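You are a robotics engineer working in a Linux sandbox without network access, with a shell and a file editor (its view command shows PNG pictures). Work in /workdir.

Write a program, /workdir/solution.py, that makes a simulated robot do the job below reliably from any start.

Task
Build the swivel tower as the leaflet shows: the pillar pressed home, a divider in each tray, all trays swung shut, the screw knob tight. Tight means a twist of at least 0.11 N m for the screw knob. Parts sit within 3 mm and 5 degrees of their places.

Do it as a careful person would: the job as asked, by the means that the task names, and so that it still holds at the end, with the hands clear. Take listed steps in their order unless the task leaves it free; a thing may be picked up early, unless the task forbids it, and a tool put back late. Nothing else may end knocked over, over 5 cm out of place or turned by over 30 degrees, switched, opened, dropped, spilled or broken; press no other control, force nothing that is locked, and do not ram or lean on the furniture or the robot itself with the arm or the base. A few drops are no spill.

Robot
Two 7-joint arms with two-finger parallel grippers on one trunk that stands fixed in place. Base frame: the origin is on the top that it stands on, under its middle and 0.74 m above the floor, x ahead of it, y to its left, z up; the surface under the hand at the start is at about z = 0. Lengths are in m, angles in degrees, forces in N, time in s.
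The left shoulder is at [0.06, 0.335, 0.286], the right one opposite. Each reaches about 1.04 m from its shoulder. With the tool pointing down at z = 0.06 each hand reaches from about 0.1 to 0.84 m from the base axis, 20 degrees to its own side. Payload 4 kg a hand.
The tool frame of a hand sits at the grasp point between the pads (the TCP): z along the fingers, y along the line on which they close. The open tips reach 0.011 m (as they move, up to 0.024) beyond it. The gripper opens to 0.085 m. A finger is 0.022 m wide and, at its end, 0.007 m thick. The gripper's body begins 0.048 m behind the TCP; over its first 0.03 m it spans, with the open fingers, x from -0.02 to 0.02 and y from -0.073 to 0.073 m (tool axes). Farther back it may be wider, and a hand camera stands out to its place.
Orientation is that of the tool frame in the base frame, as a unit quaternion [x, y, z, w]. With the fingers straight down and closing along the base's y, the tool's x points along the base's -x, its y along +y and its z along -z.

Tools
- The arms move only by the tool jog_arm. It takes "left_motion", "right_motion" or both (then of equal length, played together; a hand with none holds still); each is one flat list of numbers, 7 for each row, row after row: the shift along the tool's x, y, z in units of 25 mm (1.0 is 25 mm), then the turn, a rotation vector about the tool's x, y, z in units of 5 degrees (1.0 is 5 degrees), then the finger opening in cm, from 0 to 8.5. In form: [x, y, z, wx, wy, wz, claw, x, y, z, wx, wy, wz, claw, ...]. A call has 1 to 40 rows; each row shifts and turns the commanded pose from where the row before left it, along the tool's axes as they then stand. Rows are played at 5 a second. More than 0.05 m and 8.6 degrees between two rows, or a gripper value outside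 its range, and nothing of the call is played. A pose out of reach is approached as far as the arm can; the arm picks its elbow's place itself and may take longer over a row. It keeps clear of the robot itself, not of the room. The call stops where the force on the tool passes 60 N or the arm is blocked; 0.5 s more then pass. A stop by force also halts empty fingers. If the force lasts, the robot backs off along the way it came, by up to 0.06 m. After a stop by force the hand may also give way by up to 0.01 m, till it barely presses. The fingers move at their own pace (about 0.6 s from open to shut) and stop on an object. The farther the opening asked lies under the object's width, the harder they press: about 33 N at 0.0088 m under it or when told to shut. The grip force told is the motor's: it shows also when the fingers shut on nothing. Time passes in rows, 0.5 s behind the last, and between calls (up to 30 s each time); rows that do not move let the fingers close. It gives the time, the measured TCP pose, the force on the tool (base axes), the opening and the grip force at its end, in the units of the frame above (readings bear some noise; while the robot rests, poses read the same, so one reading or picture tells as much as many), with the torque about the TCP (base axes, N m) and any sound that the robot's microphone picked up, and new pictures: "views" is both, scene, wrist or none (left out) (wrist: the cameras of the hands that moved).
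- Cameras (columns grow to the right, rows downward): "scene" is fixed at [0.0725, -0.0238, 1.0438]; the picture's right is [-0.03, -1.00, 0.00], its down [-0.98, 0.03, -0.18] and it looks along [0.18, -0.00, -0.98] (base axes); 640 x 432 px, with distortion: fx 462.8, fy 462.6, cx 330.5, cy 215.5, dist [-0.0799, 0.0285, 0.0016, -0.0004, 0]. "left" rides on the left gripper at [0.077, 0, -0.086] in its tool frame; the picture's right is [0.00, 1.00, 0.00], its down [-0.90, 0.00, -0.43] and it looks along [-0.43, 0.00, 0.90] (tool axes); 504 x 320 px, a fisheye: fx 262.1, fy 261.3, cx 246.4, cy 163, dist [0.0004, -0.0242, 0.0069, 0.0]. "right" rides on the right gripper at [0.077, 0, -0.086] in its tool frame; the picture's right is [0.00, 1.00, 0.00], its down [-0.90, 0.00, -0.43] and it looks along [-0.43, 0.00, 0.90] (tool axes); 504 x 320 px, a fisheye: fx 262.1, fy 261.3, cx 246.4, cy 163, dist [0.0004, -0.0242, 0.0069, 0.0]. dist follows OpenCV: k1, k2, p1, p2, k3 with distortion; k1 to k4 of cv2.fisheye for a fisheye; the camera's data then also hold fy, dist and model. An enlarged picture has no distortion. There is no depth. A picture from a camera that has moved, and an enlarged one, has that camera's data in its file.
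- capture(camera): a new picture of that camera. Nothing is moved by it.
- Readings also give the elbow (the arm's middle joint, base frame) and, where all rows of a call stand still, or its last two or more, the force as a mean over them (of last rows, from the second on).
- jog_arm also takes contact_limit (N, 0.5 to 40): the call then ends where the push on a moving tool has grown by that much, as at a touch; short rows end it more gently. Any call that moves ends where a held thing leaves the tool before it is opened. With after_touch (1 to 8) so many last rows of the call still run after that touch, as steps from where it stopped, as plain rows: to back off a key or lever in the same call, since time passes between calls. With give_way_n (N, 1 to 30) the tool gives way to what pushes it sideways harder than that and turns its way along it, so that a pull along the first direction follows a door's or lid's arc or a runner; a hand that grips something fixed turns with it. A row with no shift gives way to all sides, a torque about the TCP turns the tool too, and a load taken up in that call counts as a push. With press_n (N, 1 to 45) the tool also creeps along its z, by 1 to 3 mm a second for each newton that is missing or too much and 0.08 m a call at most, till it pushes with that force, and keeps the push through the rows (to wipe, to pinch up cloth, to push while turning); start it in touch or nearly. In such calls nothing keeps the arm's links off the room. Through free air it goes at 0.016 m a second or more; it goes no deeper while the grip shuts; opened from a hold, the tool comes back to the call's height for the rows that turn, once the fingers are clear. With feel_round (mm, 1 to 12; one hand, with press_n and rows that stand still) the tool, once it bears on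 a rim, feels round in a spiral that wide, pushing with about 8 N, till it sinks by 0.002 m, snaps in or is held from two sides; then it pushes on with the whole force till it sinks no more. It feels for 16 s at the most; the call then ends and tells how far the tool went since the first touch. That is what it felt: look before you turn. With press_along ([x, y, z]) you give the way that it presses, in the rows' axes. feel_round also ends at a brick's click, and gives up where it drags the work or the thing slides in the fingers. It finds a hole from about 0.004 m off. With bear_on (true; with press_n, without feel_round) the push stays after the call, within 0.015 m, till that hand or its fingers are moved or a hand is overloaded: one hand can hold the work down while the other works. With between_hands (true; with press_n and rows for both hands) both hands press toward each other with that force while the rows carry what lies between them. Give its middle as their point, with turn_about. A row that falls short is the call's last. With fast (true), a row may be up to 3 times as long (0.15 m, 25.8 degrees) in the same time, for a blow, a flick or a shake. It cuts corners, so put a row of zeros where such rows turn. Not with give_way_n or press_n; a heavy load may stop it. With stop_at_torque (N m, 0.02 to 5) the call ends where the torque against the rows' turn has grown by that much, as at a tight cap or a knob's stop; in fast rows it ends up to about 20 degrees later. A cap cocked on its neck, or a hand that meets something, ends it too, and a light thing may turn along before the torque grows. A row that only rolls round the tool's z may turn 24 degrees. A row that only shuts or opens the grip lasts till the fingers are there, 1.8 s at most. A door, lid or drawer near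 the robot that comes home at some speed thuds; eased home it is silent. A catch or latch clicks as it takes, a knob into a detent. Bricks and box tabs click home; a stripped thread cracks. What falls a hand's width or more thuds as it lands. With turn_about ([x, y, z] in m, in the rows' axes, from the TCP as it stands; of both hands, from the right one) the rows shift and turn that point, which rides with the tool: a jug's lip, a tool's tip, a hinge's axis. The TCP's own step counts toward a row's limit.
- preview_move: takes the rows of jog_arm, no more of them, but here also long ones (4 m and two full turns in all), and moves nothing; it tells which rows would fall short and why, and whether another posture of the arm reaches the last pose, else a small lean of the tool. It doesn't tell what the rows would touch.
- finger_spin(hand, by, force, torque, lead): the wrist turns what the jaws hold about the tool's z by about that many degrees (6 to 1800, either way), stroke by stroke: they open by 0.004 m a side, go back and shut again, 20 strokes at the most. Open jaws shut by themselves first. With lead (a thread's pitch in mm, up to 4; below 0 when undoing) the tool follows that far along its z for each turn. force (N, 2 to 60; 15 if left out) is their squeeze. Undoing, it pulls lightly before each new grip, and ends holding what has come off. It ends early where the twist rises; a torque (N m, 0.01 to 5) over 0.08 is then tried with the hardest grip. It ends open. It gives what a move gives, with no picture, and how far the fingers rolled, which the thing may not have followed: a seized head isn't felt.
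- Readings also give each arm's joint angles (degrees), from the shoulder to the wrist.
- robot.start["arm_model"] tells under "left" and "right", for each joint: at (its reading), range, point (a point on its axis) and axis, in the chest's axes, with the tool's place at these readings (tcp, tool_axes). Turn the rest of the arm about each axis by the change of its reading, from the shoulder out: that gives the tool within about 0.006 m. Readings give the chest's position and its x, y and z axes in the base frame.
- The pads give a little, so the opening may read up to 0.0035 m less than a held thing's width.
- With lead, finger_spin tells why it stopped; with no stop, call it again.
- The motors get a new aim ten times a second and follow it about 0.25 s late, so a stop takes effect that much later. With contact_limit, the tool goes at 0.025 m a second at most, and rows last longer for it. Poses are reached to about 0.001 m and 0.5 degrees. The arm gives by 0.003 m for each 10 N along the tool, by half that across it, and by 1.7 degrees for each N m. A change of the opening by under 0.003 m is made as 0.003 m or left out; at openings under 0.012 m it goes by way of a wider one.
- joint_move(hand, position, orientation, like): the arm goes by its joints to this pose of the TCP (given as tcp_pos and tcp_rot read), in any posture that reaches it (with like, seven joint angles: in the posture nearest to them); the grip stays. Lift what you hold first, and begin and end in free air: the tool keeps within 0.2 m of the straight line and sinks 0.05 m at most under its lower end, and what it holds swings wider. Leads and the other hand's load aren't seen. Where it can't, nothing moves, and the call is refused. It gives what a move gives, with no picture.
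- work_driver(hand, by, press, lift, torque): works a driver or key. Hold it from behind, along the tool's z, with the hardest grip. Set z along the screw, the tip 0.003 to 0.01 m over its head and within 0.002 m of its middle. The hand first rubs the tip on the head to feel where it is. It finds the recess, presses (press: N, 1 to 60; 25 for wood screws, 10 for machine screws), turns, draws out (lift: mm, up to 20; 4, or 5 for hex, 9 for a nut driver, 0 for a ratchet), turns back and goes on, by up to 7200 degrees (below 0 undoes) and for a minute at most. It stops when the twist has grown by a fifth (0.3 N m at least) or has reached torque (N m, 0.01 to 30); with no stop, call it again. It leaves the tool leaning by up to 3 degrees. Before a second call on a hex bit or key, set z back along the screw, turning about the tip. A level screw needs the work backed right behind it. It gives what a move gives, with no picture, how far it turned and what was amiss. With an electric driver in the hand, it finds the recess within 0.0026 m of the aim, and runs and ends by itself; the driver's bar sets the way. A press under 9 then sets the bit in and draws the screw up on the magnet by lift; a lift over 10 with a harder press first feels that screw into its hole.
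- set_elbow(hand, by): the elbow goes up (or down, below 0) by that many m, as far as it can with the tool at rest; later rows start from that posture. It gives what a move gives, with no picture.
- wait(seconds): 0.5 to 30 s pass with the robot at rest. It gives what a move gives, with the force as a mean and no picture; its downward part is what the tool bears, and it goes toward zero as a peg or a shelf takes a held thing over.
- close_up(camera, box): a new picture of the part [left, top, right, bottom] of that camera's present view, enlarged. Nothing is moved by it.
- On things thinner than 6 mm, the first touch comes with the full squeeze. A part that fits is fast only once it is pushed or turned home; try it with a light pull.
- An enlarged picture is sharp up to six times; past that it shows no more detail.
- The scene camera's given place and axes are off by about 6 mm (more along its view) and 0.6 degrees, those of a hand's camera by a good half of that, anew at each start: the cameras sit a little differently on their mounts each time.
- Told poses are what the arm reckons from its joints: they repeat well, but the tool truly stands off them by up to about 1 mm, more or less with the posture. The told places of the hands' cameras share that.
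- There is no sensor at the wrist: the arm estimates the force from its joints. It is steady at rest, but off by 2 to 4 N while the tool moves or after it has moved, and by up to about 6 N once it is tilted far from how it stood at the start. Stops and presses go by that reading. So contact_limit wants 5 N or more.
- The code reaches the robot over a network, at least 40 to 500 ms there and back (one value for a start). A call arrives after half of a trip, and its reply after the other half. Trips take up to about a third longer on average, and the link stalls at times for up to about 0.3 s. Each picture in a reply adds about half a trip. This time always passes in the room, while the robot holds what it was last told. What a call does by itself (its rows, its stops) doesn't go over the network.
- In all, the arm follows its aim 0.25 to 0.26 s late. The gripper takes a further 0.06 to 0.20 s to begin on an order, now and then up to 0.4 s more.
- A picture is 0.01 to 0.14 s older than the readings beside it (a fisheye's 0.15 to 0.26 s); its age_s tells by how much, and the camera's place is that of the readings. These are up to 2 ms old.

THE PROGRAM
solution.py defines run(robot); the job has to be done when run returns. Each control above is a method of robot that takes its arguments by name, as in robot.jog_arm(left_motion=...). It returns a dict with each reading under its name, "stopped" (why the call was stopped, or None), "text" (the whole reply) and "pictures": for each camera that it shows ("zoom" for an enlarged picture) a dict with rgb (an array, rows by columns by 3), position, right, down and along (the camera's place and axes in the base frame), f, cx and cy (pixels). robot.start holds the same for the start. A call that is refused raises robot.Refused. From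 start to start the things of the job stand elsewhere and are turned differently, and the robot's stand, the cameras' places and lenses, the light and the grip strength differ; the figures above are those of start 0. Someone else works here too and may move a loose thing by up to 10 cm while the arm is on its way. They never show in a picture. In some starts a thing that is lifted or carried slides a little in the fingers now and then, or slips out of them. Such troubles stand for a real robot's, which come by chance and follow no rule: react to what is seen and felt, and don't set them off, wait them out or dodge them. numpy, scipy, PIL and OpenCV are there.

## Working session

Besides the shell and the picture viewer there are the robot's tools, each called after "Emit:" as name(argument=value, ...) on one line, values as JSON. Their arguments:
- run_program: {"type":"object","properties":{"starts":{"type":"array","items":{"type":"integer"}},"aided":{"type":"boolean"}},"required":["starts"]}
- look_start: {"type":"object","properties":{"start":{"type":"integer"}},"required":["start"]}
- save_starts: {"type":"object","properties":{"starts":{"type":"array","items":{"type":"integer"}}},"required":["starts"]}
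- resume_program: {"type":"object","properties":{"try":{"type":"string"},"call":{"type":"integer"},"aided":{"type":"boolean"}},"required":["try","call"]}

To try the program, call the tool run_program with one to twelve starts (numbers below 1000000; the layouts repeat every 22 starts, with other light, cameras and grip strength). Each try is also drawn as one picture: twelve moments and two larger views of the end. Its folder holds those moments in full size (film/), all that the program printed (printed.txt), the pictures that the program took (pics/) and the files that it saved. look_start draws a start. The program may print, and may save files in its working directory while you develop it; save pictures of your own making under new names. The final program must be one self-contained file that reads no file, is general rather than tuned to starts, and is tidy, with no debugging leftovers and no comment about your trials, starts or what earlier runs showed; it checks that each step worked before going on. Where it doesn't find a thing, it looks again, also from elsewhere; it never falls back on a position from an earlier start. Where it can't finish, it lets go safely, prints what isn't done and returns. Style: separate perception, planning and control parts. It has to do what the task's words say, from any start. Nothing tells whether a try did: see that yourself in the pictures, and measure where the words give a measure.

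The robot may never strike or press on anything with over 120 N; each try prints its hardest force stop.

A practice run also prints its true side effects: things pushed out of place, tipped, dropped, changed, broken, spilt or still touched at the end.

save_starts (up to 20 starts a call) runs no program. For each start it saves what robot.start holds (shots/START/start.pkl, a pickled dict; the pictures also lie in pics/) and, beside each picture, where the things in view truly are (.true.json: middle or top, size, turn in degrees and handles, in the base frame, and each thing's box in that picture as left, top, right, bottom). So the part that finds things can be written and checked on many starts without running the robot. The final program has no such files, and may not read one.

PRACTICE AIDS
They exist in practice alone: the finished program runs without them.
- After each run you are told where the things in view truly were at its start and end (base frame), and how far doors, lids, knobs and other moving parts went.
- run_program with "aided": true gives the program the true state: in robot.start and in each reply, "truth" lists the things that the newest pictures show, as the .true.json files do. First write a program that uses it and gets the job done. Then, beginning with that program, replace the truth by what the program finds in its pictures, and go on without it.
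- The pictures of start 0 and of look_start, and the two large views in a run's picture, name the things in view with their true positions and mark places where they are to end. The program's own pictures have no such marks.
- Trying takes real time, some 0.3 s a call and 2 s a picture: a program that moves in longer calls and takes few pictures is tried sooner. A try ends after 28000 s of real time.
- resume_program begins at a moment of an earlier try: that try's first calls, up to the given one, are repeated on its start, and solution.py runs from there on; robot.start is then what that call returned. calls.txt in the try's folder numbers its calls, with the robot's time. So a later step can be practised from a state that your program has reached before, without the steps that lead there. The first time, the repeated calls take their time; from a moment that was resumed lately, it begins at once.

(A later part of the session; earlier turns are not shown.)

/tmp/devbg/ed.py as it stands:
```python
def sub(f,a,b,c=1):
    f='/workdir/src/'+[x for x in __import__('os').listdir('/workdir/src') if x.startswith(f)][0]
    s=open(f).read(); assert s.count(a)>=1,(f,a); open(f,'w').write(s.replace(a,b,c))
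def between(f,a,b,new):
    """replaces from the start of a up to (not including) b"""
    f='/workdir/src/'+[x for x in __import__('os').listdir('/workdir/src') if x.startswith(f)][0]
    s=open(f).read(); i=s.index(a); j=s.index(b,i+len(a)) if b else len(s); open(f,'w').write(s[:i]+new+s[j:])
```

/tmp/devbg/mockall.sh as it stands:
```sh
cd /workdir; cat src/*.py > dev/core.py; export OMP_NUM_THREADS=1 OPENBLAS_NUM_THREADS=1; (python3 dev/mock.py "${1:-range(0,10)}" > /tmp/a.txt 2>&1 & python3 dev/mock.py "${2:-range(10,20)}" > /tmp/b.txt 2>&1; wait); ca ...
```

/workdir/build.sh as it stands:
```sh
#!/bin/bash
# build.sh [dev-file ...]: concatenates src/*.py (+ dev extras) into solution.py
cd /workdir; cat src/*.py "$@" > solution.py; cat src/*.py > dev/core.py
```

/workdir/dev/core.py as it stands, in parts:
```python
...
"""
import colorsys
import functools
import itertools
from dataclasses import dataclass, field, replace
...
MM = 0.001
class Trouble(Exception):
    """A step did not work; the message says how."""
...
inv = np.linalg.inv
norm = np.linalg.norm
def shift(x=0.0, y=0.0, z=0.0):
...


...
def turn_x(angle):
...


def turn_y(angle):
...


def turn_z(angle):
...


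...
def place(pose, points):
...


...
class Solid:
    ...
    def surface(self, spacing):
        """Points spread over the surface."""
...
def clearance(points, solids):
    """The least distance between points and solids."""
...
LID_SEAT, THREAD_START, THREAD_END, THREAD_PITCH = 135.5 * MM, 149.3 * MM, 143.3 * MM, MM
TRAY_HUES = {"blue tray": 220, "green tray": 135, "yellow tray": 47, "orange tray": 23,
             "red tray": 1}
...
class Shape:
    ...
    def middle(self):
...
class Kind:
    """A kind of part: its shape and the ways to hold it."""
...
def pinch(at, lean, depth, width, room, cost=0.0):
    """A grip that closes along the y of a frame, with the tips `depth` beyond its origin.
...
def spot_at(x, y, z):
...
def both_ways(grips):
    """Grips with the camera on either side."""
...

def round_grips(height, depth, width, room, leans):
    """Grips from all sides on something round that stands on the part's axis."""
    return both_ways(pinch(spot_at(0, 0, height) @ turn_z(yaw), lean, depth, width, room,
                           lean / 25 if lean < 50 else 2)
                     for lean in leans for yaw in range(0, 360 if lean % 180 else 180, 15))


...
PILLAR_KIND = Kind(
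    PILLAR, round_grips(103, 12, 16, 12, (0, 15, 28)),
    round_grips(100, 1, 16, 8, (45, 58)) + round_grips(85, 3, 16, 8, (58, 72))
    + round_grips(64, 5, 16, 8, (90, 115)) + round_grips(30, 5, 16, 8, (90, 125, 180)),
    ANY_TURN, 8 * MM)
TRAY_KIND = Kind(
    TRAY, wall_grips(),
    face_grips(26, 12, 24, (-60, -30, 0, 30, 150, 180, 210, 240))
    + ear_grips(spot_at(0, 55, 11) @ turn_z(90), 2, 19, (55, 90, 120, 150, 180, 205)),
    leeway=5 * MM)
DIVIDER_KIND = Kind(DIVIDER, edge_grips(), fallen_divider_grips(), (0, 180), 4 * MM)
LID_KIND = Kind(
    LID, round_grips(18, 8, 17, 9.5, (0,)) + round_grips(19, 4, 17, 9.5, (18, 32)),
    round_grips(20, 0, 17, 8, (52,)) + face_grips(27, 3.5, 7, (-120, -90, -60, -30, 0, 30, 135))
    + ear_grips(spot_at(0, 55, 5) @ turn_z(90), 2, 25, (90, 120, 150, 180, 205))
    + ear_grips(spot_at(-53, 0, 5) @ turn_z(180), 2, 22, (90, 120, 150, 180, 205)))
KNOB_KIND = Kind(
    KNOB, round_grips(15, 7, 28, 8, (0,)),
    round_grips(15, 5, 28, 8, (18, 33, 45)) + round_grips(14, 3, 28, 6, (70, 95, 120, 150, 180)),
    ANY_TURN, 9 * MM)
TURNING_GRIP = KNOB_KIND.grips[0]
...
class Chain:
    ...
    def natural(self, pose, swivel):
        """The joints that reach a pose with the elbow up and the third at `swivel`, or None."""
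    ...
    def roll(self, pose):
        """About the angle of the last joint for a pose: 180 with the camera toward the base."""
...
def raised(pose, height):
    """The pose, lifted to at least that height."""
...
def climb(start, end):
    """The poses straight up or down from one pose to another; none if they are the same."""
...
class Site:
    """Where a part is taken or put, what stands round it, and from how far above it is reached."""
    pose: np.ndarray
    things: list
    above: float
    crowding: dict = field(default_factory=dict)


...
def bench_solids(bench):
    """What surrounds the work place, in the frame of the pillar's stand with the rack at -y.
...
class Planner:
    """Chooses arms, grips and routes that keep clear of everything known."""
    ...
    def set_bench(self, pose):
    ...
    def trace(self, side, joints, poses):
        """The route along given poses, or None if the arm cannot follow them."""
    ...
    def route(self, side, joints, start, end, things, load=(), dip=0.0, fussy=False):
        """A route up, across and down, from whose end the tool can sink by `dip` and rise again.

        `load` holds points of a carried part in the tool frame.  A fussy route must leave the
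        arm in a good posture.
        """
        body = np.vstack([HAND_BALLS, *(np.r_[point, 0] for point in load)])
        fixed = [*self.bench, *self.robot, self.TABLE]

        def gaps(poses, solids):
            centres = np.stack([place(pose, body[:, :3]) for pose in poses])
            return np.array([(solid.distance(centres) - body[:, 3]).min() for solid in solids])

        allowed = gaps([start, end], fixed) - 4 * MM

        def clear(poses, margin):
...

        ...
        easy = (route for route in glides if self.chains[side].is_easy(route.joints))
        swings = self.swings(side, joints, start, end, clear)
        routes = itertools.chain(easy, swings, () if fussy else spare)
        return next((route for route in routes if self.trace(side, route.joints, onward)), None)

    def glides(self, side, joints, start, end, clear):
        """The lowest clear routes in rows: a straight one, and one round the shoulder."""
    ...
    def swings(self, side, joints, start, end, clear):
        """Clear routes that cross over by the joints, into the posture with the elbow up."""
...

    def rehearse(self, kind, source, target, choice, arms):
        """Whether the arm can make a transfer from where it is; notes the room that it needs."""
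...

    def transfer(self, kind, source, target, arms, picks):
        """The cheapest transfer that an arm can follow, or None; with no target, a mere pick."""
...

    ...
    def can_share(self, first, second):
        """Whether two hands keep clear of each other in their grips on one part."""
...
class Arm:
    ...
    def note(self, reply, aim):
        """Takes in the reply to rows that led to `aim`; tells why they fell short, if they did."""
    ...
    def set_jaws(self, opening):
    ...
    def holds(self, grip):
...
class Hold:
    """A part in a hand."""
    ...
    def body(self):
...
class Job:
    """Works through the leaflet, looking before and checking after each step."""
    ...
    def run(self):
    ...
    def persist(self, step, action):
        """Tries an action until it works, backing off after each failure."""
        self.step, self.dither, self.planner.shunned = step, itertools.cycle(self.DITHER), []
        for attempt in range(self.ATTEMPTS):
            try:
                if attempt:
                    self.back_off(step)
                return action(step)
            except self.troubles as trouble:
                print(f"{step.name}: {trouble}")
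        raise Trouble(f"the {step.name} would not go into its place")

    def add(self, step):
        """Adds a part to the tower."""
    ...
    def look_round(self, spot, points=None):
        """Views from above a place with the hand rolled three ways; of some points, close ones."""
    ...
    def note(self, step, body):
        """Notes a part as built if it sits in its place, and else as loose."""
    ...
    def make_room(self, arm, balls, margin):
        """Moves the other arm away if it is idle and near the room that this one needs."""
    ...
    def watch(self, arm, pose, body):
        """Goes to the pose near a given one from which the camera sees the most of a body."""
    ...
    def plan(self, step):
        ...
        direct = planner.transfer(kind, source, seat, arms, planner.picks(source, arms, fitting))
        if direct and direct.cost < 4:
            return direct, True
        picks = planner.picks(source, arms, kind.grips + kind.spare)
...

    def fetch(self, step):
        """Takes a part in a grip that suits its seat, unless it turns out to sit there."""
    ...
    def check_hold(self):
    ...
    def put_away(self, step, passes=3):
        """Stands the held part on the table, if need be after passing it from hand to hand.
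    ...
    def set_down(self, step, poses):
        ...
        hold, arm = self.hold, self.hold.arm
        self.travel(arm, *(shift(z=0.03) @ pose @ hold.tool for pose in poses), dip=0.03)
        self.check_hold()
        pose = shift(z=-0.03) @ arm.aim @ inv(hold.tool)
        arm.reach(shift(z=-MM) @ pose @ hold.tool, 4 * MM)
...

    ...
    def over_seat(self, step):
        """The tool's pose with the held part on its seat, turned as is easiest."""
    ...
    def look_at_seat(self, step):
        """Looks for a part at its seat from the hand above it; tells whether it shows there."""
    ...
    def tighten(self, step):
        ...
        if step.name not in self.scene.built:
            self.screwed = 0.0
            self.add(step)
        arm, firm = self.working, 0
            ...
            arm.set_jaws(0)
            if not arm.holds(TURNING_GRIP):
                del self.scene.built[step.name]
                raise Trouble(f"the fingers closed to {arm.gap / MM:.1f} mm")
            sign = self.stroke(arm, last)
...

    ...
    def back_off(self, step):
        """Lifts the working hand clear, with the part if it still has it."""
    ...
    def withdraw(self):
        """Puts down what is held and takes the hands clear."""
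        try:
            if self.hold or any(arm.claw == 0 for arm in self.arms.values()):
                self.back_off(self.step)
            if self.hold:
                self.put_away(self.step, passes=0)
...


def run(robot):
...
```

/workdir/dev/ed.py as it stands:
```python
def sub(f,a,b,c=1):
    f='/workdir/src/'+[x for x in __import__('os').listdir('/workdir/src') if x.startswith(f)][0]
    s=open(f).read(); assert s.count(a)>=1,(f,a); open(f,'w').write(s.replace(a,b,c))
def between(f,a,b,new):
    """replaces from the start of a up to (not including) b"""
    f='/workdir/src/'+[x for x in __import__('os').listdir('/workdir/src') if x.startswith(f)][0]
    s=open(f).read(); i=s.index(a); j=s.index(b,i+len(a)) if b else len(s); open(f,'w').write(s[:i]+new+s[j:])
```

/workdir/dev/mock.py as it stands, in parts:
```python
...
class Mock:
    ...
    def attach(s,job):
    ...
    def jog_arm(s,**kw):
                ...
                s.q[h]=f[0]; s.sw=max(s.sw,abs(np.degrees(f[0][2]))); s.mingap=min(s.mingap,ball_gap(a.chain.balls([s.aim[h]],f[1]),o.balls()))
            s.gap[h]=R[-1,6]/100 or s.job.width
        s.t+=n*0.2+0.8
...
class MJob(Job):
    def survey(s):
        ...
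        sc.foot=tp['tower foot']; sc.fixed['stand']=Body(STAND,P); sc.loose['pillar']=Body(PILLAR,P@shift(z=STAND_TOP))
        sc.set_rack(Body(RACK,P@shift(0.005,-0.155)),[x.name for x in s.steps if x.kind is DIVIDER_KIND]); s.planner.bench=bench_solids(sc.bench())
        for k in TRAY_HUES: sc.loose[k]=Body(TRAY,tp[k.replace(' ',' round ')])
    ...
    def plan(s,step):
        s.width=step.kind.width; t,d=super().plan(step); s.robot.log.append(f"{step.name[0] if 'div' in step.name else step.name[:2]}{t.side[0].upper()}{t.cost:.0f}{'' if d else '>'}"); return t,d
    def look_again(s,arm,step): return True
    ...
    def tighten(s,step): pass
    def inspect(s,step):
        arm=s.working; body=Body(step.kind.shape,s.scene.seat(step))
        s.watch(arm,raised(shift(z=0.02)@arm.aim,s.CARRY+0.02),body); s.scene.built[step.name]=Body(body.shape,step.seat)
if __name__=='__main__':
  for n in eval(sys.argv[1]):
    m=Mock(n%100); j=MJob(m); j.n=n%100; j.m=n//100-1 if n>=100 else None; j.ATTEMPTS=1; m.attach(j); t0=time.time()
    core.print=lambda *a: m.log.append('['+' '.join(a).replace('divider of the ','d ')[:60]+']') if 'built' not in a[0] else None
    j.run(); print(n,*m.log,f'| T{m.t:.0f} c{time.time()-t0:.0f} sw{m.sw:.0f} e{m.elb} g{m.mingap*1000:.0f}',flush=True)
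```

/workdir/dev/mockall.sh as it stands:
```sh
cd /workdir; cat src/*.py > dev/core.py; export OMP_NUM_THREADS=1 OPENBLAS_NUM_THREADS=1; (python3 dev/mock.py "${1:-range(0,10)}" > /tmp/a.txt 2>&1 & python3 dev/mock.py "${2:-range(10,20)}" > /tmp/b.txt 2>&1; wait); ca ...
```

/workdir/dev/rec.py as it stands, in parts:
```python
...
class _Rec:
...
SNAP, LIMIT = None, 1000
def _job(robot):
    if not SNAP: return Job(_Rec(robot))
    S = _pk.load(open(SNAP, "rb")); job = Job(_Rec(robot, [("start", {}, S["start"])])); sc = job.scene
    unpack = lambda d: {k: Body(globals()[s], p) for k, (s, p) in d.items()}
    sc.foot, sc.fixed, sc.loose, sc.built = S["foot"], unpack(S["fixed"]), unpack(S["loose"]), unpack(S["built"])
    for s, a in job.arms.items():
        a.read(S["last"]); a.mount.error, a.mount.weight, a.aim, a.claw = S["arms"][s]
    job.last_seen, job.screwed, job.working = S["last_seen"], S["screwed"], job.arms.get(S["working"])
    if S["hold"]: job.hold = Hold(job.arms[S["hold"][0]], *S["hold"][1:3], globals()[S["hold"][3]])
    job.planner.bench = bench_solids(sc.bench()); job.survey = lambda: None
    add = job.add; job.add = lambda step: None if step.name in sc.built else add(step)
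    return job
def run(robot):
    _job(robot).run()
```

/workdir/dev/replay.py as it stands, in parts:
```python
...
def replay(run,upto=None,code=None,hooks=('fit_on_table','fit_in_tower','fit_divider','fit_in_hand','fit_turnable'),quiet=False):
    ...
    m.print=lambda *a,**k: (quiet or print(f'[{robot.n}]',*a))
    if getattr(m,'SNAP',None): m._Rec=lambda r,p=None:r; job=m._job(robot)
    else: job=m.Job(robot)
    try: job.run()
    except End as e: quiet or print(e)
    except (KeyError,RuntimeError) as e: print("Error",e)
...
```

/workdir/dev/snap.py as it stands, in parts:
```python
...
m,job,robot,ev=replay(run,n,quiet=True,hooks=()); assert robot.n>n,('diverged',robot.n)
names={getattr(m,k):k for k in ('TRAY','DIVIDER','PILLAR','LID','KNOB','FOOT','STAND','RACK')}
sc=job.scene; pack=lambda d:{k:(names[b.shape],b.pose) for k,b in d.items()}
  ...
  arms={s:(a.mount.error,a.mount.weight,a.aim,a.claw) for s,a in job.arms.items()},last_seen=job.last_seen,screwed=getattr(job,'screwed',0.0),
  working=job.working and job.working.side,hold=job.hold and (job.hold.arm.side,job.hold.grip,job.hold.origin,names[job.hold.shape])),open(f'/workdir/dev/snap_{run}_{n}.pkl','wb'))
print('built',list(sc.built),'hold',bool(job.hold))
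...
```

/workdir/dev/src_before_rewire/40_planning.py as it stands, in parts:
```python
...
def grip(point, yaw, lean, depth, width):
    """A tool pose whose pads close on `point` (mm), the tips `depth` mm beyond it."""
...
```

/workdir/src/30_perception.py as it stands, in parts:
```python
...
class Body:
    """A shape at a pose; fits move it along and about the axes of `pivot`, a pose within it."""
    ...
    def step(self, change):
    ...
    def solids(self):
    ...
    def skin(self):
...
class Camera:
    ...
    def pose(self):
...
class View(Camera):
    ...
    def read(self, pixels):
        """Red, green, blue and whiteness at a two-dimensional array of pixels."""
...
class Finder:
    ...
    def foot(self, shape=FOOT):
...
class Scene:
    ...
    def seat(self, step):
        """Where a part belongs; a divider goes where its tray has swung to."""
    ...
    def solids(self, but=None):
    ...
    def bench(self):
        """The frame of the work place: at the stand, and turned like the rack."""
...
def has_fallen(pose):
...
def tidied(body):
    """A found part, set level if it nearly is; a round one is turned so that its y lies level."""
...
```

```bash
cd /workdir/dev; cat > /tmp/e3.py <<'E'
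from ed import *
sub('00','import colorsys\n','import colorsys\nimport contextlib\n')
sub('60','''        for attempt in range(self.ATTEMPTS):
            try:
                if attempt:
                    self.back_off(step)
                return action(step)
            except self.troubles as trouble:
                print(f"{step.name}: {trouble}")
''','''        for _ in range(self.ATTEMPTS):
            try:
                return action(step)
            except self.troubles as trouble:
                print(f"{step.name}: {trouble}")
            with contextlib.suppress(*self.troubles):
                self.back_off(step)
''')
sub('60','''            if self.hold or any(arm.claw == 0 for arm in self.arms.values()):
                self.back_off(self.step)
''','')
sub('60','''dip=0.03)
        self.check_hold()
''','''dip=0.03)
''')
sub('60','''            self.screwed = 0.0
            self.add(step)''','''            self.add(step)''')
sub('60','''            if not arm.holds(TURNING_GRIP):
                del self.scene.built[step.name]
''','''            if arm.gap < 12 * MM:
                del self.scene.built[step.name]
                self.screwed = 0.0
            if not arm.holds(TURNING_GRIP):
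''')
E
PYTHONPATH=. python3 /tmp/e3.py
python3 - <<'E'
s=open('/workdir/dev/mock.py').read()
s=s.replace("s.gap[h]=R[-1,6]/100 or s.job.width","s.gap[h]=R[-1,6]/100 or s.job.width[h]")
s=s.replace("s.planner.bench=bench_solids(sc.bench())","s.planner.set_bench(sc.bench()); s.width={}")
s=s.replace("s.width=step.kind.width; t,d=","t,d=")
i=s.index("    def inspect"); j=s.index("if __name__")
s=s[:i]+'''    def look_at_seat(s,step):
        arm=s.working; body=Body(step.kind.shape,s.scene.seat(step))
        s.watch(arm,raised(shift(z=0.02)@arm.aim,s.CARRY+0.02),body); s.scene.built[step.name]=Body(body.shape,step.seat); s.scene.loose.pop(step.name,None); return True
    def close_on(s,arm,body,grip,way): s.width[arm.side]=grip.width; return super().close_on(arm,body,grip,way)
    def measure_hold(s,step,*p): return s.hold.body.pose,None
    def hand_over(s,step,way): s.robot.log.append(f'H{s.hold.grip.lean:.0f}-{way.grip.lean:.0f}c{way.cost:.0f}'); super().hand_over(step,way)
    def set_down(s,step,poses):
        super().set_down(step,poses)
        if has_fallen(s.scene.loose[step.name].pose): s.robot.log.append('LAID')
'''+s[j:]
open('/workdir/dev/mock.py','w').write(s)
E
cd ..; ./build.sh; time bash dev/mockall.sh
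```

```text
0 piR0 blL0 dL1 grL2 dL1 yeL0 dL1 orL1 dR1 reR0 dR0 liR0 knR1 | T331 c42 sw77 e2 g124
1 piR0 blL1> blL0 dL1 grR1 dL1 yeL0 dL1 orR0 dR1 reR0 dR0 liR0 knL0 | T376 c53 sw119 e3 g70
2 piR0 blL1 dL1 grR1 dL2 yeL0 dL1 orR0 dR1 reR0 dR0 liR0 knR0 | T360 c23 sw86 e3 g106
3 piL0 blL1 dL2 grL1> grL2 dL1 yeL0 dL1 orL1 dR1 reR0 dR0 liR0 knR1 | T418 c199 sw118 e7 g117
4 piL0 blL2 dL2 grR2 dL2 yeL1 dL3 orL1 dR1 reR0 dR0 liL0 knL0 | T350 c18 sw138 e2 g60
5 piL0 blL1 dL1 grR1 dL1 yeL0 dL1 orR0 dR1 reR0 dR0 liR0 knR0 | T337 c17 sw73 e2 g62
6 piL0 blR0 dR2 grL4 dR2 yeR0 dR2 orL3> orL0 dL1 reL0 dR0 liL0 knR2> knL0 | T418 c44 sw71 e4 g61
7 piL0 blL1 dR3 grR0 dR3 yeL0 dR2 orR0 dR1 reL0 dR0 liR0 knL0 | T361 c19 sw118 e4 g42
8 piL0 blL2 dL1 grR1 dL1 yeR1 dL1 orR0 dR1 reL0 dR0 liL0 knR2> knR0 | T385 c24 sw84 e2 g21
9 piR1 blR3 dR3 grR1 dR3 yeR2 dR3 orL1 dR1 reR0 dR0 liR0 knR1> knL0 | T363 c22 sw70 e2 g117
10 piL0 blL1> blL1 dL1 grR2 dL1 yeL0 dL2 orR0 dR1 reR0 dR0 liR0 knL3 | T360 c43 sw119 e1 g21
11 piR0 blR1 dR6 grL1> grR1 dR6 yeR0 dR6 orL3 dR1 reL1 dL1 liL1 knR0 | T369 c62 sw86 e1 g23
12 piL0 blL2 dL1 grR2 dL1 yeL0 dL1 orR0 dR1 reR0 dR0 liL0 knL0 | T359 c31 sw90 e2 g21
13 piL0 blL3 dL3 grL0 dL3 yeL3 dL3 orL0 dL1 reL0 dL0 liL1 knL0 | T318 c16 sw75 e2 g128
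14 piL0 blL1 dR3 grR0 dR3 yeL0 dR2 orR0 dR1 reL0 dR0 liL0 knL1> knL0 | T380 c33 sw77 e3 g74
15 piR0 blR1 dR2 grL2 dR2 yeR0 dR1 orL2 dR1 reL0 dR0 liR0 knR1 | T347 c22 sw76 e1 g55
16 piR0 blL2 dR0> dR1 grL1 dR3 yeR2 dR3 orL0 dR1 reR1 dR0 liL0 knR1 | T388 c29 sw137 e2 g70
17 piL0 blR1 dR2 grL2 dR2 yeR0 dR2 orL1 dL1 reL0 dL0 liL0 knR1 | T310 c13 sw59 e0 g94
18 piR0 blL4 dL2 grR2 dL2 yeL0 dL2 orR0 dR1 reR0 dR0 liL0 knR1 | T367 c28 sw70 e3 g30
19 piL0 blR0 dR2 grL3 dR2 yeR0 dR2 orR2 dR1 reL0 dR0 liL0 knR0 | T326 c14 sw65 e0 g26
real	7m42.566s
user	12m2.555s
sys	0m0.525s
```

```bash
cd /workdir/dev; PYTHONPATH=. python3 - <<'E'
from ed import *
sub('60','''        if direct and direct.cost < 4:
''','''        if direct and (direct.cost < 4 or kind in (PILLAR_KIND, DIVIDER_KIND)):
''')
E
cd ..; ./build.sh; export OMP_NUM_THREADS=1 OPENBLAS_NUM_THREADS=1; python3 -m cProfile -o /tmp/p.prof dev/mock.py "[3]"; python3 -c "
import pstats; pstats.Stats('/tmp/p.prof').sort_stats('cumtime').print_stats(32)" | cut -c1-130 | tail -36
```

```text
3 piL0 blL1 dL2 grL1> grL2 dL1 yeL0 dL1 orL1 dR1 reR0 dR0 liR0 knR1 | T418 c224 sw118 e7 g117

   ncalls  tottime  percall  cumtime  percall filename:lineno(function)
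    405/1    0.009    0.000  224.642  224.642 {built-in method builtins.exec}
        1    0.000    0.000  224.642  224.642 dev/mock.py:1(<module>)
        1    0.000    0.000  223.873  223.873 /workdir/dev/core.py:2081(run)
       14    0.000    0.000  223.814   15.987 /workdir/dev/core.py:2093(persist)
       13    0.001    0.000  223.814   17.216 /workdir/dev/core.py:2105(add)
       13    0.001    0.000  217.939   16.765 /workdir/dev/core.py:2341(fetch)
       14    0.002    0.000  205.279   14.663 dev/mock.py:48(plan)
       14    0.002    0.000  205.277   14.663 /workdir/dev/core.py:2320(plan)
       22    0.008    0.000  185.881    8.449 /workdir/dev/core.py:1742(transfer)
      259    0.012    0.000  180.507    0.697 /workdir/dev/core.py:1593(route)
  405/351    0.001    0.000  180.190    0.513 {built-in method builtins.next}
      357    0.008    0.000  180.052    0.504 /workdir/dev/core.py:1618(<genexpr>)
      175    0.007    0.000  178.279    1.019 /workdir/dev/core.py:1724(rehearse)
        1    0.001    0.001  148.151  148.151 /workdir/dev/core.py:1784(relay)
      183    0.753    0.004  110.454    0.604 /workdir/dev/core.py:1635(swings)
  1203592   24.281    0.000   80.328    0.000 /workdir/dev/core.py:119(distance)
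      346    0.004    0.000   69.291    0.200 /workdir/dev/core.py:1615(<genexpr>)
      368    0.176    0.000   69.235    0.188 /workdir/dev/core.py:1620(glides)
   207327   25.053    0.000   67.718    0.000 /workdir/dev/core.py:1324(forward)
    10006    0.206    0.000   61.659    0.006 /workdir/dev/core.py:1608(clear)
    10265    3.461    0.000   61.041    0.006 /workdir/dev/core.py:1602(gaps)
    33758    4.115    0.000   40.463    0.001 /workdir/dev/core.py:1337(solve)
    34756    0.433    0.000   32.738    0.001 /workdir/dev/core.py:1712(effort)
    10201    0.079    0.000   32.600    0.003 /workdir/dev/core.py:1585(trace)
  3956651   29.964    0.000   29.964    0.000 {method 'reduce' of 'numpy.ufunc' objects}
     7801    0.258    0.000   29.048    0.004 /workdir/dev/core.py:1350(follow)
    13162    7.035    0.001   24.220    0.002 /workdir/dev/core.py:1442(glide)
  2332300   24.056    0.000   24.056    0.000 {Rodrigues}
        2    0.004    0.002   23.599   11.799 /workdir/dev/core.py:1774(stops)
       63    0.206    0.003   23.094    0.367 /workdir/dev/core.py:1688(picks)
     8635    0.171    0.000   22.570    0.003 /workdir/dev/core.py:1563(crowding)
```

```bash
cd /workdir/dev; cat > /tmp/m3.py <<'E'
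import sys; sys.path.insert(0,'/workdir/dev')
from mock import *
o=Planner.rehearse; cnt=[0]
def r(s,kind,source,target,choice,arms):
    ok=o(s,kind,source,target,choice,arms)
    if not ok:
        ch=s.chains[choice.side]; p=source.pose@choice.grip.pose; q=choice.target@choice.grip.pose
        print(choice.side,f'{choice.cost:.1f}',o(s,kind,source,None,choice,arms),p[:3,3].round(2),p[:3,2].round(2),round(ch.roll(p)),q[:3,3].round(2),round(ch.roll(q)),np.degrees(arms[choice.side][0]).round(), [ch.natural(shift(z=.1)@p,w) is not None for w in (0,35,-35)])
        cnt[0]+=1
        if cnt[0]>18: sys.exit()
    return ok
Planner.rehearse=r
m=Mock(3); j=MJob(m); j.n=3; j.m=None; j.ATTEMPTS=1; m.attach(j); j.run()
E
python3 /tmp/m3.py
```

```text
right 0.4 False [0.22 0.2  0.03] [-0.  0. -1.] 128 [ 0.31 -0.03  0.07] -69 [ -91.   32.   52.   71.  -25.   88. -100.] [True, True, True]
right 0.7 False [0.22 0.21 0.03] [-0.  0. -1.] 146 [ 0.31 -0.04  0.07] -53 [ -91.   32.   52.   71.  -25.   88. -100.] [True, True, True]
right 0.8 False [0.23 0.19 0.03] [-0.  0. -1.] 112 [ 0.3  -0.02  0.07] -82 [ -91.   32.   52.   71.  -25.   88. -100.] [True, True, True]
right 0.8 False [0.27 0.19 0.03] [-0. -0. -1.] 46 [ 0.26 -0.01  0.07] -138 [ -91.   32.   52.   71.  -25.   88. -100.] [True, True, True]
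right 1.1 False [0.27 0.19 0.03] [ 0.19  0.08 -0.98] 64 [ 0.26 -0.01  0.07] -152 [ -91.   32.   52.   71.  -25.   88. -100.] [True, True, True]
right 1.4 False [0.22 0.21 0.03] [-0.06  0.2  -0.98] 130 [ 0.31 -0.04  0.07] -37 [ -91.   32.   52.   71.  -25.   88. -100.] [True, True, True]
right 1.7 False [0.22 0.2  0.03] [-0.  0. -1.] -52 [ 0.31 -0.03  0.07] 111 [ -91.   32.   52.   71.  -25.   88. -100.] [True, True, True]
right 1.7 False [0.23 0.19 0.03] [-0.16  0.13 -0.98] 92 [ 0.3  -0.02  0.07] -58 [ -91.   32.   52.   71.  -25.   88. -100.] [True, True, True]
right 1.8 False [0.22 0.21 0.03] [-0.  0. -1.] -34 [ 0.31 -0.04  0.07] 127 [ -91.   32.   52.   71.  -25.   88. -100.] [True, True, True]
right 1.8 False [0.28 0.19 0.03] [ 0.16  0.13 -0.98] 40 [ 0.25 -0.02  0.07] -163 [ -91.   32.   52.   71.  -25.   88. -100.] [True, True, True]
right 2.0 False [0.26 0.19 0.03] [ 0.38  0.15 -0.91] 97 [ 0.27 -0.01  0.07] -158 [ -91.   32.   52.   71.  -25.   88. -100.] [True, True, True]
right 2.0 False [0.23 0.19 0.03] [-0.  0. -1.] -68 [ 0.3  -0.02  0.07] 98 [ -91.   32.   52.   71.  -25.   88. -100.] [True, True, True]
right 2.1 False [0.27 0.19 0.03] [-0. -0. -1.] -134 [ 0.26 -0.01  0.07] 42 [ -91.   32.   52.   71.  -25.   88. -100.] [True, True, True]
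right 2.3 False [0.22 0.21 0.03] [-0.06  0.2  -0.98] -50 [ 0.31 -0.04  0.07] 143 [ -91.   32.   52.   71.  -25.   88. -100.] [True, True, True]
right 2.5 False [0.22 0.2  0.03] [-0.12  0.17 -0.98] 109 [ 0.3  -0.03  0.07] -48 [ -91.   32.   52.   71.  -25.   88. -100.] [True, True, True]
right 2.5 False [0.27 0.19 0.03] [ 0.19  0.08 -0.98] -116 [ 0.26 -0.01  0.07] 28 [ -91.   32.   52.   71.  -25.   88. -100.] [True, True, True]
right 0.0 False [0.29 0.24 0.03] [ 0. -0. -1.] 128 [0.33 0.24 0.03] 115 [ -91.   32.   52.   71.  -25.   88. -100.] [True, True, True]
right 0.0 False [0.23 0.19 0.03] [-0.  0. -1.] 112 [0.28 0.18 0.03] 97 [ -91.   32.   52.   71.  -25.   88. -100.] [True, True, True]
right 0.1 False [0.22 0.2  0.03] [-0.  0. -1.] 128 [0.27 0.18 0.03] 113 [ -91.   32.   52.   71.  -25.   88. -100.] [True, True, True]
```

```bash
cd /workdir/dev; PYTHONPATH=. python3 - <<'E'
from ed import *
sub('40','''        swings = self.swings(side, joints, start, end, clear)
        routes = itertools.chain(easy, swings, () if fussy else spare)
''','''        swings, high = self.swings(side, joints, start, end, clear), raised(end, self.HEADROOM)
        both = (first + then for first in self.glides(side, joints, start, high, clear)
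                for then in self.swings(side, first.joints, high, end, clear))
        routes = itertools.chain(easy, swings, both, () if fussy else spare)
''')
between('40','    def rehearse(self','    def transfer(self','''    def visit(self, side, joints, start, site, low, load=()):
        """The route to a site, down to a pose there and up again, or None."""
        high = shift(z=site.above) @ low
        over = self.route(side, joints, start, high, site.things, load, site.above, True)
        dip = over and self.trace(side, over.joints, climb(high, low) + climb(low, high))
        return dip and over + dip

    def rehearse(self, kind, source, target, choice, arms):
        """Whether the arm can make a transfer from where it is; notes the room that it needs."""
        side, grip = choice.side, choice.grip
        if (side, grip) not in source.visits:
            source.visits[side, grip] = self.visit(side, *arms[side], source, source.pose @ grip.pose)
        route = source.visits[side, grip]
        if route and target:
            start = shift(z=source.above) @ source.pose @ grip.pose
            load = place(inv(grip.pose), kind.shape.skin())
            then = self.visit(side, route.joints, start, target, choice.target @ grip.pose, load)
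            route = then and route + then
        choice.balls = route and route.balls
        return bool(route)

''')
sub('40','''    crowding: dict = field(default_factory=dict)
''','''    crowding: dict = field(default_factory=dict)    # by the tool's pose
    visits: dict = field(default_factory=dict)      # by arm and grip
''')
E
cat > mock2.py <<'E'
"""stray planning: mock2.py 'range(..)' [kind]"""
from mock import *
def fallen(shape,rng,mode):
    R={'up':turn_x(rng.uniform(8,38))@turn_z(rng.uniform(0,360)),'down':turn_x(180),'downtilt':turn_x(158)@turn_z(rng.uniform(0,360)),
       'side':turn_x(90)@turn_z(rng.uniform(0,360)),'flat':turn_x(rng.choice([90,-90])),'flattilt':turn_y(rng.uniform(-20,20))@turn_x(rng.choice([90,-90])+rng.uniform(-20,20)),
       'trayside':turn_x(90)@turn_z(rng.choice([120,240,35,-35])),'knobside':turn_x(66)}[mode]
    P=turn_z(rng.uniform(0,360))@R@inv(shape.middle())
    pts=np.vstack([s.surface(0.004) for s in Body(shape,P).solids()]); return shift(z=-pts[:,2].min())@P
CASES=[('divider of the green tray','flat'),('divider of the red tray','flattilt'),('pillar','side'),('green tray','up'),('yellow tray','down'),('blue tray','trayside'),('lid','downtilt'),('lid','up'),('knob','down'),('knob','knobside')]
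for k in eval(sys.argv[1]):
    rng=np.random.default_rng(k); n=int(rng.integers(20)); name,mode=CASES[k%len(CASES)]
    m=Mock(n); j=MJob(m); j.n=n; j.m=None; j.ATTEMPTS=2; m.attach(j); j.survey(); sc=j.scene
    core.print=lambda *a: m.log.append('['+' '.join(a).replace('divider of the ','d ')[:70]+']')
    for st in j.steps:
        if st.name==name: break
        sc.built[st.name]=Body(st.kind.shape,st.seat); del sc.loose[st.name]
    home=sc.loose.pop(name).pose
    for _ in range(200):
        t=rng.uniform(0,1); xy=home[:2,3]*t+(1-t)*sc.foot[:2,3]+rng.normal(0,0.03,2)
        b=tidied(Body(st.kind.shape,shift(*xy)@fallen(st.kind.shape,rng,mode)))
        if clearance(np.vstack([s.surface(0.006) for s in b.solids()]),sc.solids()+j.planner.bench)>0.002: break
    sc.loose[name]=b; j.search=lambda step: sc.loose.__setitem__(name,b); j.look_round=j.look_round
    for a in j.arms.values(): a.glance=lambda:None
    j.look_round(b.pose); t0=time.time(); T0=m.t
    try: j.persist(st,j.add)
    except Trouble as e: m.log.append('FAILED')
    print(k,n,name[:7],mode,b.pose[:2,3].round(2),*m.log,f'| T{m.t-T0:.0f} c{time.time()-t0:.0f} e{m.elb} g{m.mingap*1000:.0f}',flush=True)
E
cd ..; ./build.sh; export OMP_NUM_THREADS=1 OPENBLAS_NUM_THREADS=1; (timeout 550 python3 dev/mock2.py "range(0,10)" > /tmp/a.txt 2>&1 & timeout 550 python3 dev/mock2.py "range(10,20)" > /tmp/b.txt 2>&1; wait); cat /tmp/a.txt /tmp/b.txt | cut -c1-300
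```

```text
0 17 divider flat [0.41 0.11] dR0> H90-6c1 dL1 | T60 c6 e0 g6
1 9 divider flattilt [ 0.35 -0.39] dR0> H90-6c1 dR0 | T66 c6 e0 g6
2 16 pillar side [ 0.37 -0.29] piR3> piL0 | T47 c24 e1 g105
3 16 green t up [0.23 0.15] grL1 | T50 c1 e2 g113
4 14 yellow  down [ 0.34 -0.14] yeL2> H180-0c3 yeL0 | T70 c18 e3 g40
5 13 blue tr trayside [0.17 0.42] blL4> blL1 | T71 c10 e3 g129
6 8 lid downtilt [ 0.36 -0.14] liL2> H155-0c1 liR0 | T79 c17 e2 g16
7 18 lid up [0.45 0.  ] liR0 | T33 c1 e2 g33
8 14 knob down [ 0.25 -0.4 ] knL3> LAID knL2> LAID knL2> LAID knL2> LAID knR3> knL0 | T138 c54 e5 g123
9 8 knob knobside [ 0.27 -0.16] knR2> knR0 | T46 c9 e2 g27
10 15 divider flat [0.41 0.12] dR0> H90-6c1 dL1 | T65 c8 e1 g6
11 2 divider flattilt [ 0.38 -0.12] dL0> H90-12c1 dL0 | T65 c9 e2 g5
12 12 pillar side [ 0.46 -0.19] piR2> piR0 | T44 c28 e1 g162
13 17 green t up [0.3  0.49] grL2> grR0 | T54 c29 e0 g128
14 3 yellow  down [ 0.25 -0.22] yeL2> H180-0c3 yeL0 | T95 c29 e4 g54
15 18 blue tr trayside [ 0.14 -0.23] blL2> H150-0c1 blL0 | T82 c27 e2 g52
16 10 lid downtilt [0.35 0.03] liR2> H150-0c0 liR0 | T66 c20 e1 g23
17 14 lid up [ 0.42 -0.04] liR0 | T32 c1 e2 g116
18 17 knob down [0.35 0.15] knR2> H180-0c5 knL0 | T70 c9 e0 g-16
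19 11 knob knobside [0.36 0.14] knL2> knL0 | T42 c8 e0 g100
```

```bash
cd /workdir/dev; cat > /tmp/m4.py <<'E'
import sys; sys.path.insert(0,'/workdir/dev')
from mock import *
m=Mock(14); j=MJob(m); j.n=14; j.m=None; j.ATTEMPTS=1; m.attach(j); j.survey(); P=j.planner
import collections
for nm,kind in (('knob',KNOB_KIND),('div',DIVIDER_KIND),('tray',TRAY_KIND),('lid',LID_KIND),('pillar',PILLAR_KIND)):
    allg=kind.grips+kind.spare; seen=set(); print(nm,len(kind.grips),len(kind.spare))
    for g in kind.spare:
        key=(round(g.lean),round(g.width*1000),round(g.pose[2,3]*200),round(g.pose[2,0]),round(norm(g.pose[:2,3])*200))
        if key in seen: continue
        seen.add(key)
        own=Body(kind.shape,shift()).solids()
        c=min(clearance(place(g.pose,P.skin(w)[1]),own) for w in (g.width,g.opening)); f=clearance(place(g.pose,P.skin(g.opening)[0]),own)
        ok=collections.Counter(round(t.lean) for t in allg if t.lean<60 and P.can_share(g,t))
        print('  ',key,f'self {c*1000:.0f} {f*1000:.0f}',dict(ok))
E
timeout 560 python3 /tmp/m4.py | cut -c1-150
```

```text
knob 24 360
   (18, 28, 6, 0, 1) self 32 9 {}
   (33, 28, 6, 1, 2) self 30 9 {}
   (33, 28, 6, -1, 2) self 30 9 {}
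   (45, 28, 6, 1, 3) self 29 9 {}
   (45, 28, 6, -1, 3) self 29 9 {}
   (70, 28, 4, 1, 4) self 29 7 {}
   (70, 28, 4, -1, 4) self 29 7 {}
   (95, 28, 2, 1, 4) self 30 7 {}
   (95, 28, 2, -1, 4) self 30 7 {}
   (120, 28, 1, 1, 4) self 29 7 {}
   (120, 28, 1, -1, 4) self 29 7 {}
   (150, 28, -1, 0, 2) self 27 7 {}
   (180, 28, -1, 0, 0) self 27 7 {0: 2}
div 24 82
   (90, 20, 2, 0, 6) self 38 6 {6: 2, 12: 2, 17: 2, 24: 2, 55: 2}
   (90, 20, 2, 0, 8) self 37 6 {6: 2, 12: 2, 17: 2, 24: 2, 30: 2, 55: 2}
   (90, 20, 2, 0, 5) self 38 6 {6: 2, 12: 2, 55: 2}
   (90, 20, 2, 0, 4) self 38 6 {55: 4}
   (55, 3, 4, 1, 9) self 26 6 {6: 1, 12: 2, 17: 2, 24: 2, 30: 2, 55: 2}
   (55, 3, 4, -1, 9) self 26 5 {6: 2, 12: 2, 17: 2, 24: 2, 30: 2, 55: 2}
   (90, 3, 2, 1, 10) self 29 6 {0: 4, 6: 2, 12: 2, 17: 2, 24: 2, 30: 3, 55: 2}
   (90, 3, 2, -1, 10) self 29 5 {0: 4, 6: 2, 12: 2, 17: 2, 24: 2, 30: 3, 55: 2}
   (125, 3, 0, 1, 9) self 26 5 {0: 4, 6: 2, 12: 2, 17: 2, 24: 4, 30: 4, 55: 2}
   (125, 3, 0, -1, 9) self 26 5 {0: 4, 6: 2, 12: 2, 17: 2, 24: 4, 30: 4, 55: 2}
   (155, 3, -2, 0, 7) self 27 6 {0: 4, 6: 2, 12: 2, 17: 2, 24: 2, 30: 4, 55: 2}
   (180, 3, -3, 0, 4) self 33 6 {6: 2, 12: 2, 17: 2, 24: 2, 30: 2, 55: 2}
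   (180, 3, -3, 0, 0) self 33 6 {12: 4, 17: 4, 55: 4}
tray 140 28
   (90, 24, 2, 0, 10) self 28 6 {0: 14, 12: 26, 24: 24, 35: 20, 55: 2}
   (55, 19, 5, 1, 15) self 30 6 {12: 14, 24: 16, 35: 16}
   (55, 19, 5, -1, 15) self 30 6 {12: 16, 24: 16, 35: 16}
   (90, 19, 2, 1, 15) self 36 6 {0: 20, 12: 40, 24: 36, 35: 34}
   (90, 19, 2, -1, 15) self 36 6 {0: 20, 12: 40, 24: 36, 35: 36}
   (120, 19, 0, 1, 15) self 32 6 {0: 20, 12: 40, 24: 40, 35: 40}
   (120, 19, 0, -1, 15) self 32 6 {0: 20, 12: 40, 24: 40, 35: 40}
   (150, 19, -2, 0, 13) self 30 6 {0: 16, 12: 36, 24: 40, 35: 40}
   (180, 19, -2, 0, 11) self 25 6 {0: 16, 12: 32, 24: 32, 35: 32}
   (155, 19, -2, 0, 9) self 14 1 {0: 16, 12: 32, 24: 32, 35: 32}
lid 120 82
   (52, 17, 7, 1, 4) self 25 5 {}
   (52, 17, 7, -1, 4) self 25 5 {}
   (90, 7, 1, 0, 10) self 28 6 {0: 10, 18: 32, 32: 31, 52: 22}
   (90, 25, 1, 1, 15) self 34 6 {0: 24, 18: 48, 32: 47, 52: 34}
   (90, 25, 1, -1, 15) self 34 6 {0: 24, 18: 48, 32: 48, 52: 34}
   (120, 25, -1, 1, 15) self 34 6 {0: 24, 18: 48, 32: 48, 52: 48}
   (120, 25, -1, -1, 15) self 34 6 {0: 24, 18: 48, 32: 48, 52: 48}
   (150, 25, -3, 0, 13) self 37 6 {0: 24, 18: 48, 32: 48, 52: 48}
   (180, 25, -3, 0, 11) self 31 6 {0: 24, 18: 48, 32: 48, 52: 48}
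   (155, 25, -3, 0, 9) self 20 2 {0: 24, 18: 48, 32: 48, 52: 48}
   (90, 22, 1, 1, 15) self 36 6 {0: 24, 18: 48, 32: 47, 52: 34}
   (90, 22, 1, -1, 15) self 36 6 {0: 24, 18: 48, 32: 48, 52: 34}
   (120, 22, -1, 1, 14) self 36 6 {0: 24, 18: 48, 32: 48, 52: 48}
   (120, 22, -1, -1, 14) self 36 6 {0: 24, 18: 48, 32: 48, 52: 48}
   (150, 22, -3, 0, 13) self 38 4 {0: 24, 18: 48, 32: 48, 52: 48}
   (180, 22, -3, 0, 11) self 30 3 {0: 24, 18: 48, 32: 48, 52: 48}
   (155, 22, -3, 0, 9) self 20 1 {0: 24, 18: 48, 32: 48, 52: 48}
pillar 120 408
   (45, 16, 23, 1, 3) self 22 8 {}
   (45, 16, 23, -1, 3) self 22 8 {}
   (58, 16, 22, 1, 4) self 26 8 {}
   (58, 16, 22, -1, 4) self 26 8 {}
   (58, 16, 19, 1, 4) self 18 8 {}
   (58, 16, 19, -1, 4) self 18 8 {}
   (72, 16, 18, 1, 4) self 26 8 {}
   (72, 16, 18, -1, 4) self 26 8 {}
   (90, 16, 13, 1, 4) self 32 8 {0: 24, 15: 48, 28: 45, 45: 34, 58: 34}
   (90, 16, 13, -1, 4) self 32 8 {0: 24, 15: 48, 28: 48, 45: 38, 58: 34}
   (115, 16, 11, 1, 3) self 21 8 {0: 24, 15: 48, 28: 48, 45: 48, 58: 51}
   (115, 16, 11, -1, 3) self 21 8 {0: 24, 15: 48, 28: 48, 45: 48, 58: 52}
   (90, 16, 6, 1, 4) self 32 8 {0: 24, 15: 48, 28: 48, 45: 38, 58: 68}
   (90, 16, 6, -1, 4) self 32 8 {0: 24, 15: 48, 28: 48, 45: 38, 58: 68}
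   (125, 16, 4, 1, 3) self 17 8 {0: 24, 15: 48, 28: 48, 45: 48, 58: 96}
   (125, 16, 4, -1, 3) self 17 8 {0: 24, 15: 48, 28: 48, 45: 48, 58: 96}
   (180, 16, 2, 0, 0) self 9 8 {0: 24, 15: 48, 28: 48, 45: 48, 58: 96}
```

```bash
cd /workdir/dev; PYTHONPATH=. python3 - <<'E'
from ed import *
sub('40','''def round_grips(height, depth, width, room, leans):
    """Grips from all sides on something round that stands on the part's axis."""
    return both_ways(pinch(spot_at(0, 0, height) @ turn_z(yaw), lean, depth, width, room,
                           lean / 25 if lean < 50 else 2)
''','''def round_grips(height, depth, width, room, leans, cost=0):
    """Grips from all sides on something round that stands on the part's axis."""
    return both_ways(pinch(spot_at(0, 0, height) @ turn_z(yaw), lean, depth, width, room,
                           cost + min(lean / 25, 2))
''')
sub('40','(58, 72))','(58,))')
sub('40','''    round_grips(15, 5, 28, 8, (18, 33, 45)) + round_grips(14, 3, 28, 6, (70, 95, 120, 150, 180)),
''','''    round_grips(15, 5, 28, 8, (18, 33)) + round_grips(14, 2, 28, 7, (45, 57))
    + round_grips(5, 0, 18, 7, (180,)) + round_grips(14, 3, 28, 6, (90, 125), cost=2),
''')
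sub('40','(55, 90, 120, 150, 180, 205))','(55, 90, 120, 150, 180))')
sub('40','(90, 120, 150, 180, 205))','(90, 120, 150, 180))',2)
s=open('/workdir/dev/rec.py').read()
i=s.index('def _job(robot)')
s=s[:i]+'''def _job(robot):
    if not SNAP: return Job(_Rec(robot))
    S = _pk.load(open(SNAP, "rb")); job = Job(_Rec(robot, [("start", {}, S["start"])])); sc = job.scene
    unpack = lambda d: {k: Body(globals()[s], p) for k, (s, p) in d.items()}
    sc.foot, sc.fixed, sc.loose, sc.built = S["foot"], unpack(S["fixed"]), unpack(S["loose"]), unpack(S["built"])
    for s, a in job.arms.items():
        a.read(S["last"]); a.mount.error, a.mount.weight, a.aim, a.claw = S["arms"][s]
    job.last_seen, job.screwed, job.working, job.pressed = S["last_seen"], S["screwed"], job.arms.get(S["working"]), "pillar" in sc.built
    if S["hold"]:
        side, name, pose, tool = S["hold"]; kind = next(s.kind for s in job.steps if s.name == name)
        job.hold = Hold(job.arms[side], kind.shape, min(kind.grips + kind.spare, key=lambda g: norm(g.pose - pose)), tool)
    job.planner.set_bench(sc.bench()); job.survey = lambda: None
    add = job.add; job.add = lambda step: None if step.name in sc.built else add(step)
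    job.resumed = S["step"]
    return job
def _go(job):
    job.run()
def run(robot):
    _go(_job(robot))
'''
open('/workdir/dev/rec.py','w').write(s)
s=open('/workdir/dev/snap.py').read()
s=s.replace("hold=job.hold and (job.hold.arm.side,job.hold.grip,job.hold.origin,names[job.hold.shape]))","step=job.step.name,hold=job.hold and (job.hold.arm.side,job.step.name,job.hold.grip.pose,job.hold.tool))")
open('/workdir/dev/snap.py','w').write(s)
s=open('/workdir/dev/replay.py').read()
s=s.replace("""    if getattr(m,'SNAP',None): m._Rec=lambda r,p=None:r; job=m._job(robot)
    else: job=m.Job(robot)
    try: job.run()""","""    if getattr(m,'SNAP',None): m._Rec=lambda r,p=None:r; job=m._job(robot)
    else: job=m.Job(robot)
    robot._n=0
    try: m._go(job) if hasattr(m,'_go') else job.run()""")
open('/workdir/dev/replay.py','w').write(s)
E
cat > exp_rescue.py <<'E'


LIMIT = 1100
def _drop(job, step, rng):
    arm = job.hold.arm
    route = job.route(arm, shift(z=job.CARRY - step.seat[2, 3]) @ job.over_seat(step))
    poses = route.legs[0][0] if route and route.legs[0][1] is None else [shift(z=0.04) @ arm.aim]
    if route: job.make_room(arm, route.balls, 0.02)
    poses = [arm.aim, arm.aim] + poses[:int(rng.integers(max(1, len(poses) // 3), len(poses) + 1))] ; poses += poses[-1:] * 2
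    rows = np.reshape(arm.rows(poses[-40:] if len(poses) <= 40 else poses[:40]), (-1, 7)); rows[-5:, 6] = job.hold.grip.opening * 100
    arm.note(job.robot.jog_arm(**{arm.side + "_motion": rows.ravel().tolist()}), poses[:40][-1]); arm.set_jaws(0)
    raise Trouble(f"DROPPED at call {job.robot._n} {(arm.pose[:3, 3] * 1000).round().tolist()}")
def _go(job):
    seed = int(abs(job.robot.start["left_tcp_pos"][0]) * 1e4); rng = np.random.default_rng(seed)
    job.survey(); S = {s.name: s for s in job.steps}; T = job.steps
    real, drops, extra = PLANS[seed % len(PLANS)]
    if hasattr(job, "resumed"): drops = [d for d in drops if d != job.resumed]
    todo, sight = set(drops), job.sight_tower
    def hook(step):
        if step.name in todo: todo.remove(step.name); _drop(job, step, rng)
        return sight(step)
    job.sight_tower = hook
    def loose_only(step):
        if not job.hold: job.fetch(step)
        if step.name in todo: todo.remove(step.name); _drop(job, step, rng)
        job.put_away(step)
    for step, action in [(s, job.add) for s in T[:real]] + [(S[n], loose_only) for n in extra]:
        try: job.persist(step, action); print("ok", step.name, job.robot._n)
        except Trouble as e: print("FAILED", e); job.withdraw(); return
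    job.withdraw()
_D = ["divider of the %s tray" % c for c in ("blue", "green", "yellow")]
PLANS = [(3, ["pillar", "blue tray", _D[0], "knob"], ["knob"]), (3, ["blue tray", _D[0], "lid", "knob"], ["lid", "knob"]),
         (5, [_D[0], "green tray", _D[1]], []), (3, ["pillar", _D[0], "lid"], ["lid"])]
E
cd ..; ./build.sh dev/rec.py dev/exp_rescue.py; python3 - <<'E'
import pickle
for n in range(20):
    s=pickle.load(open(f'/workdir/shots/{n}/start.pkl','rb')); print(n,int(abs(s["left_tcp_pos"][0])*1e4)%4,end=' | ')
E
export OMP_NUM_THREADS=1 OPENBLAS_NUM_THREADS=1; timeout 300 python3 dev/mock2.py "[8,18,9]"
```

```text
0 0 | 1 1 | 2 0 | 3 3 | 4 0 | 5 0 | 6 0 | 7 0 | 8 3 | 9 2 | 10 2 | 11 1 | 12 1 | 13 2 | 14 1 | 15 1 | 16 1 | 17 0 | 18 3 | 19 1 | 8 14 knob down [ 0.25 -0.4 ] [knob: no hand can get at it] [knob: no hand can get at it] FAILED | T4 c9 e1 g271
18 17 knob down [0.35 0.15] knR2> H180-0c5 knL0 | T74 c18 e1 g-4
9 8 knob knobside [ 0.27 -0.16] knR2> knR0 | T46 c16 e2 g27
```

```bash
cd /workdir/dev; PYTHONPATH=. python3 - <<'E'
from ed import *
sub('40','(90, 125), cost=2)','(90, 125, 155), cost=2)')
E
cd ..; ./build.sh dev/rec.py dev/exp_rescue.py
```

```text
(no output)
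```

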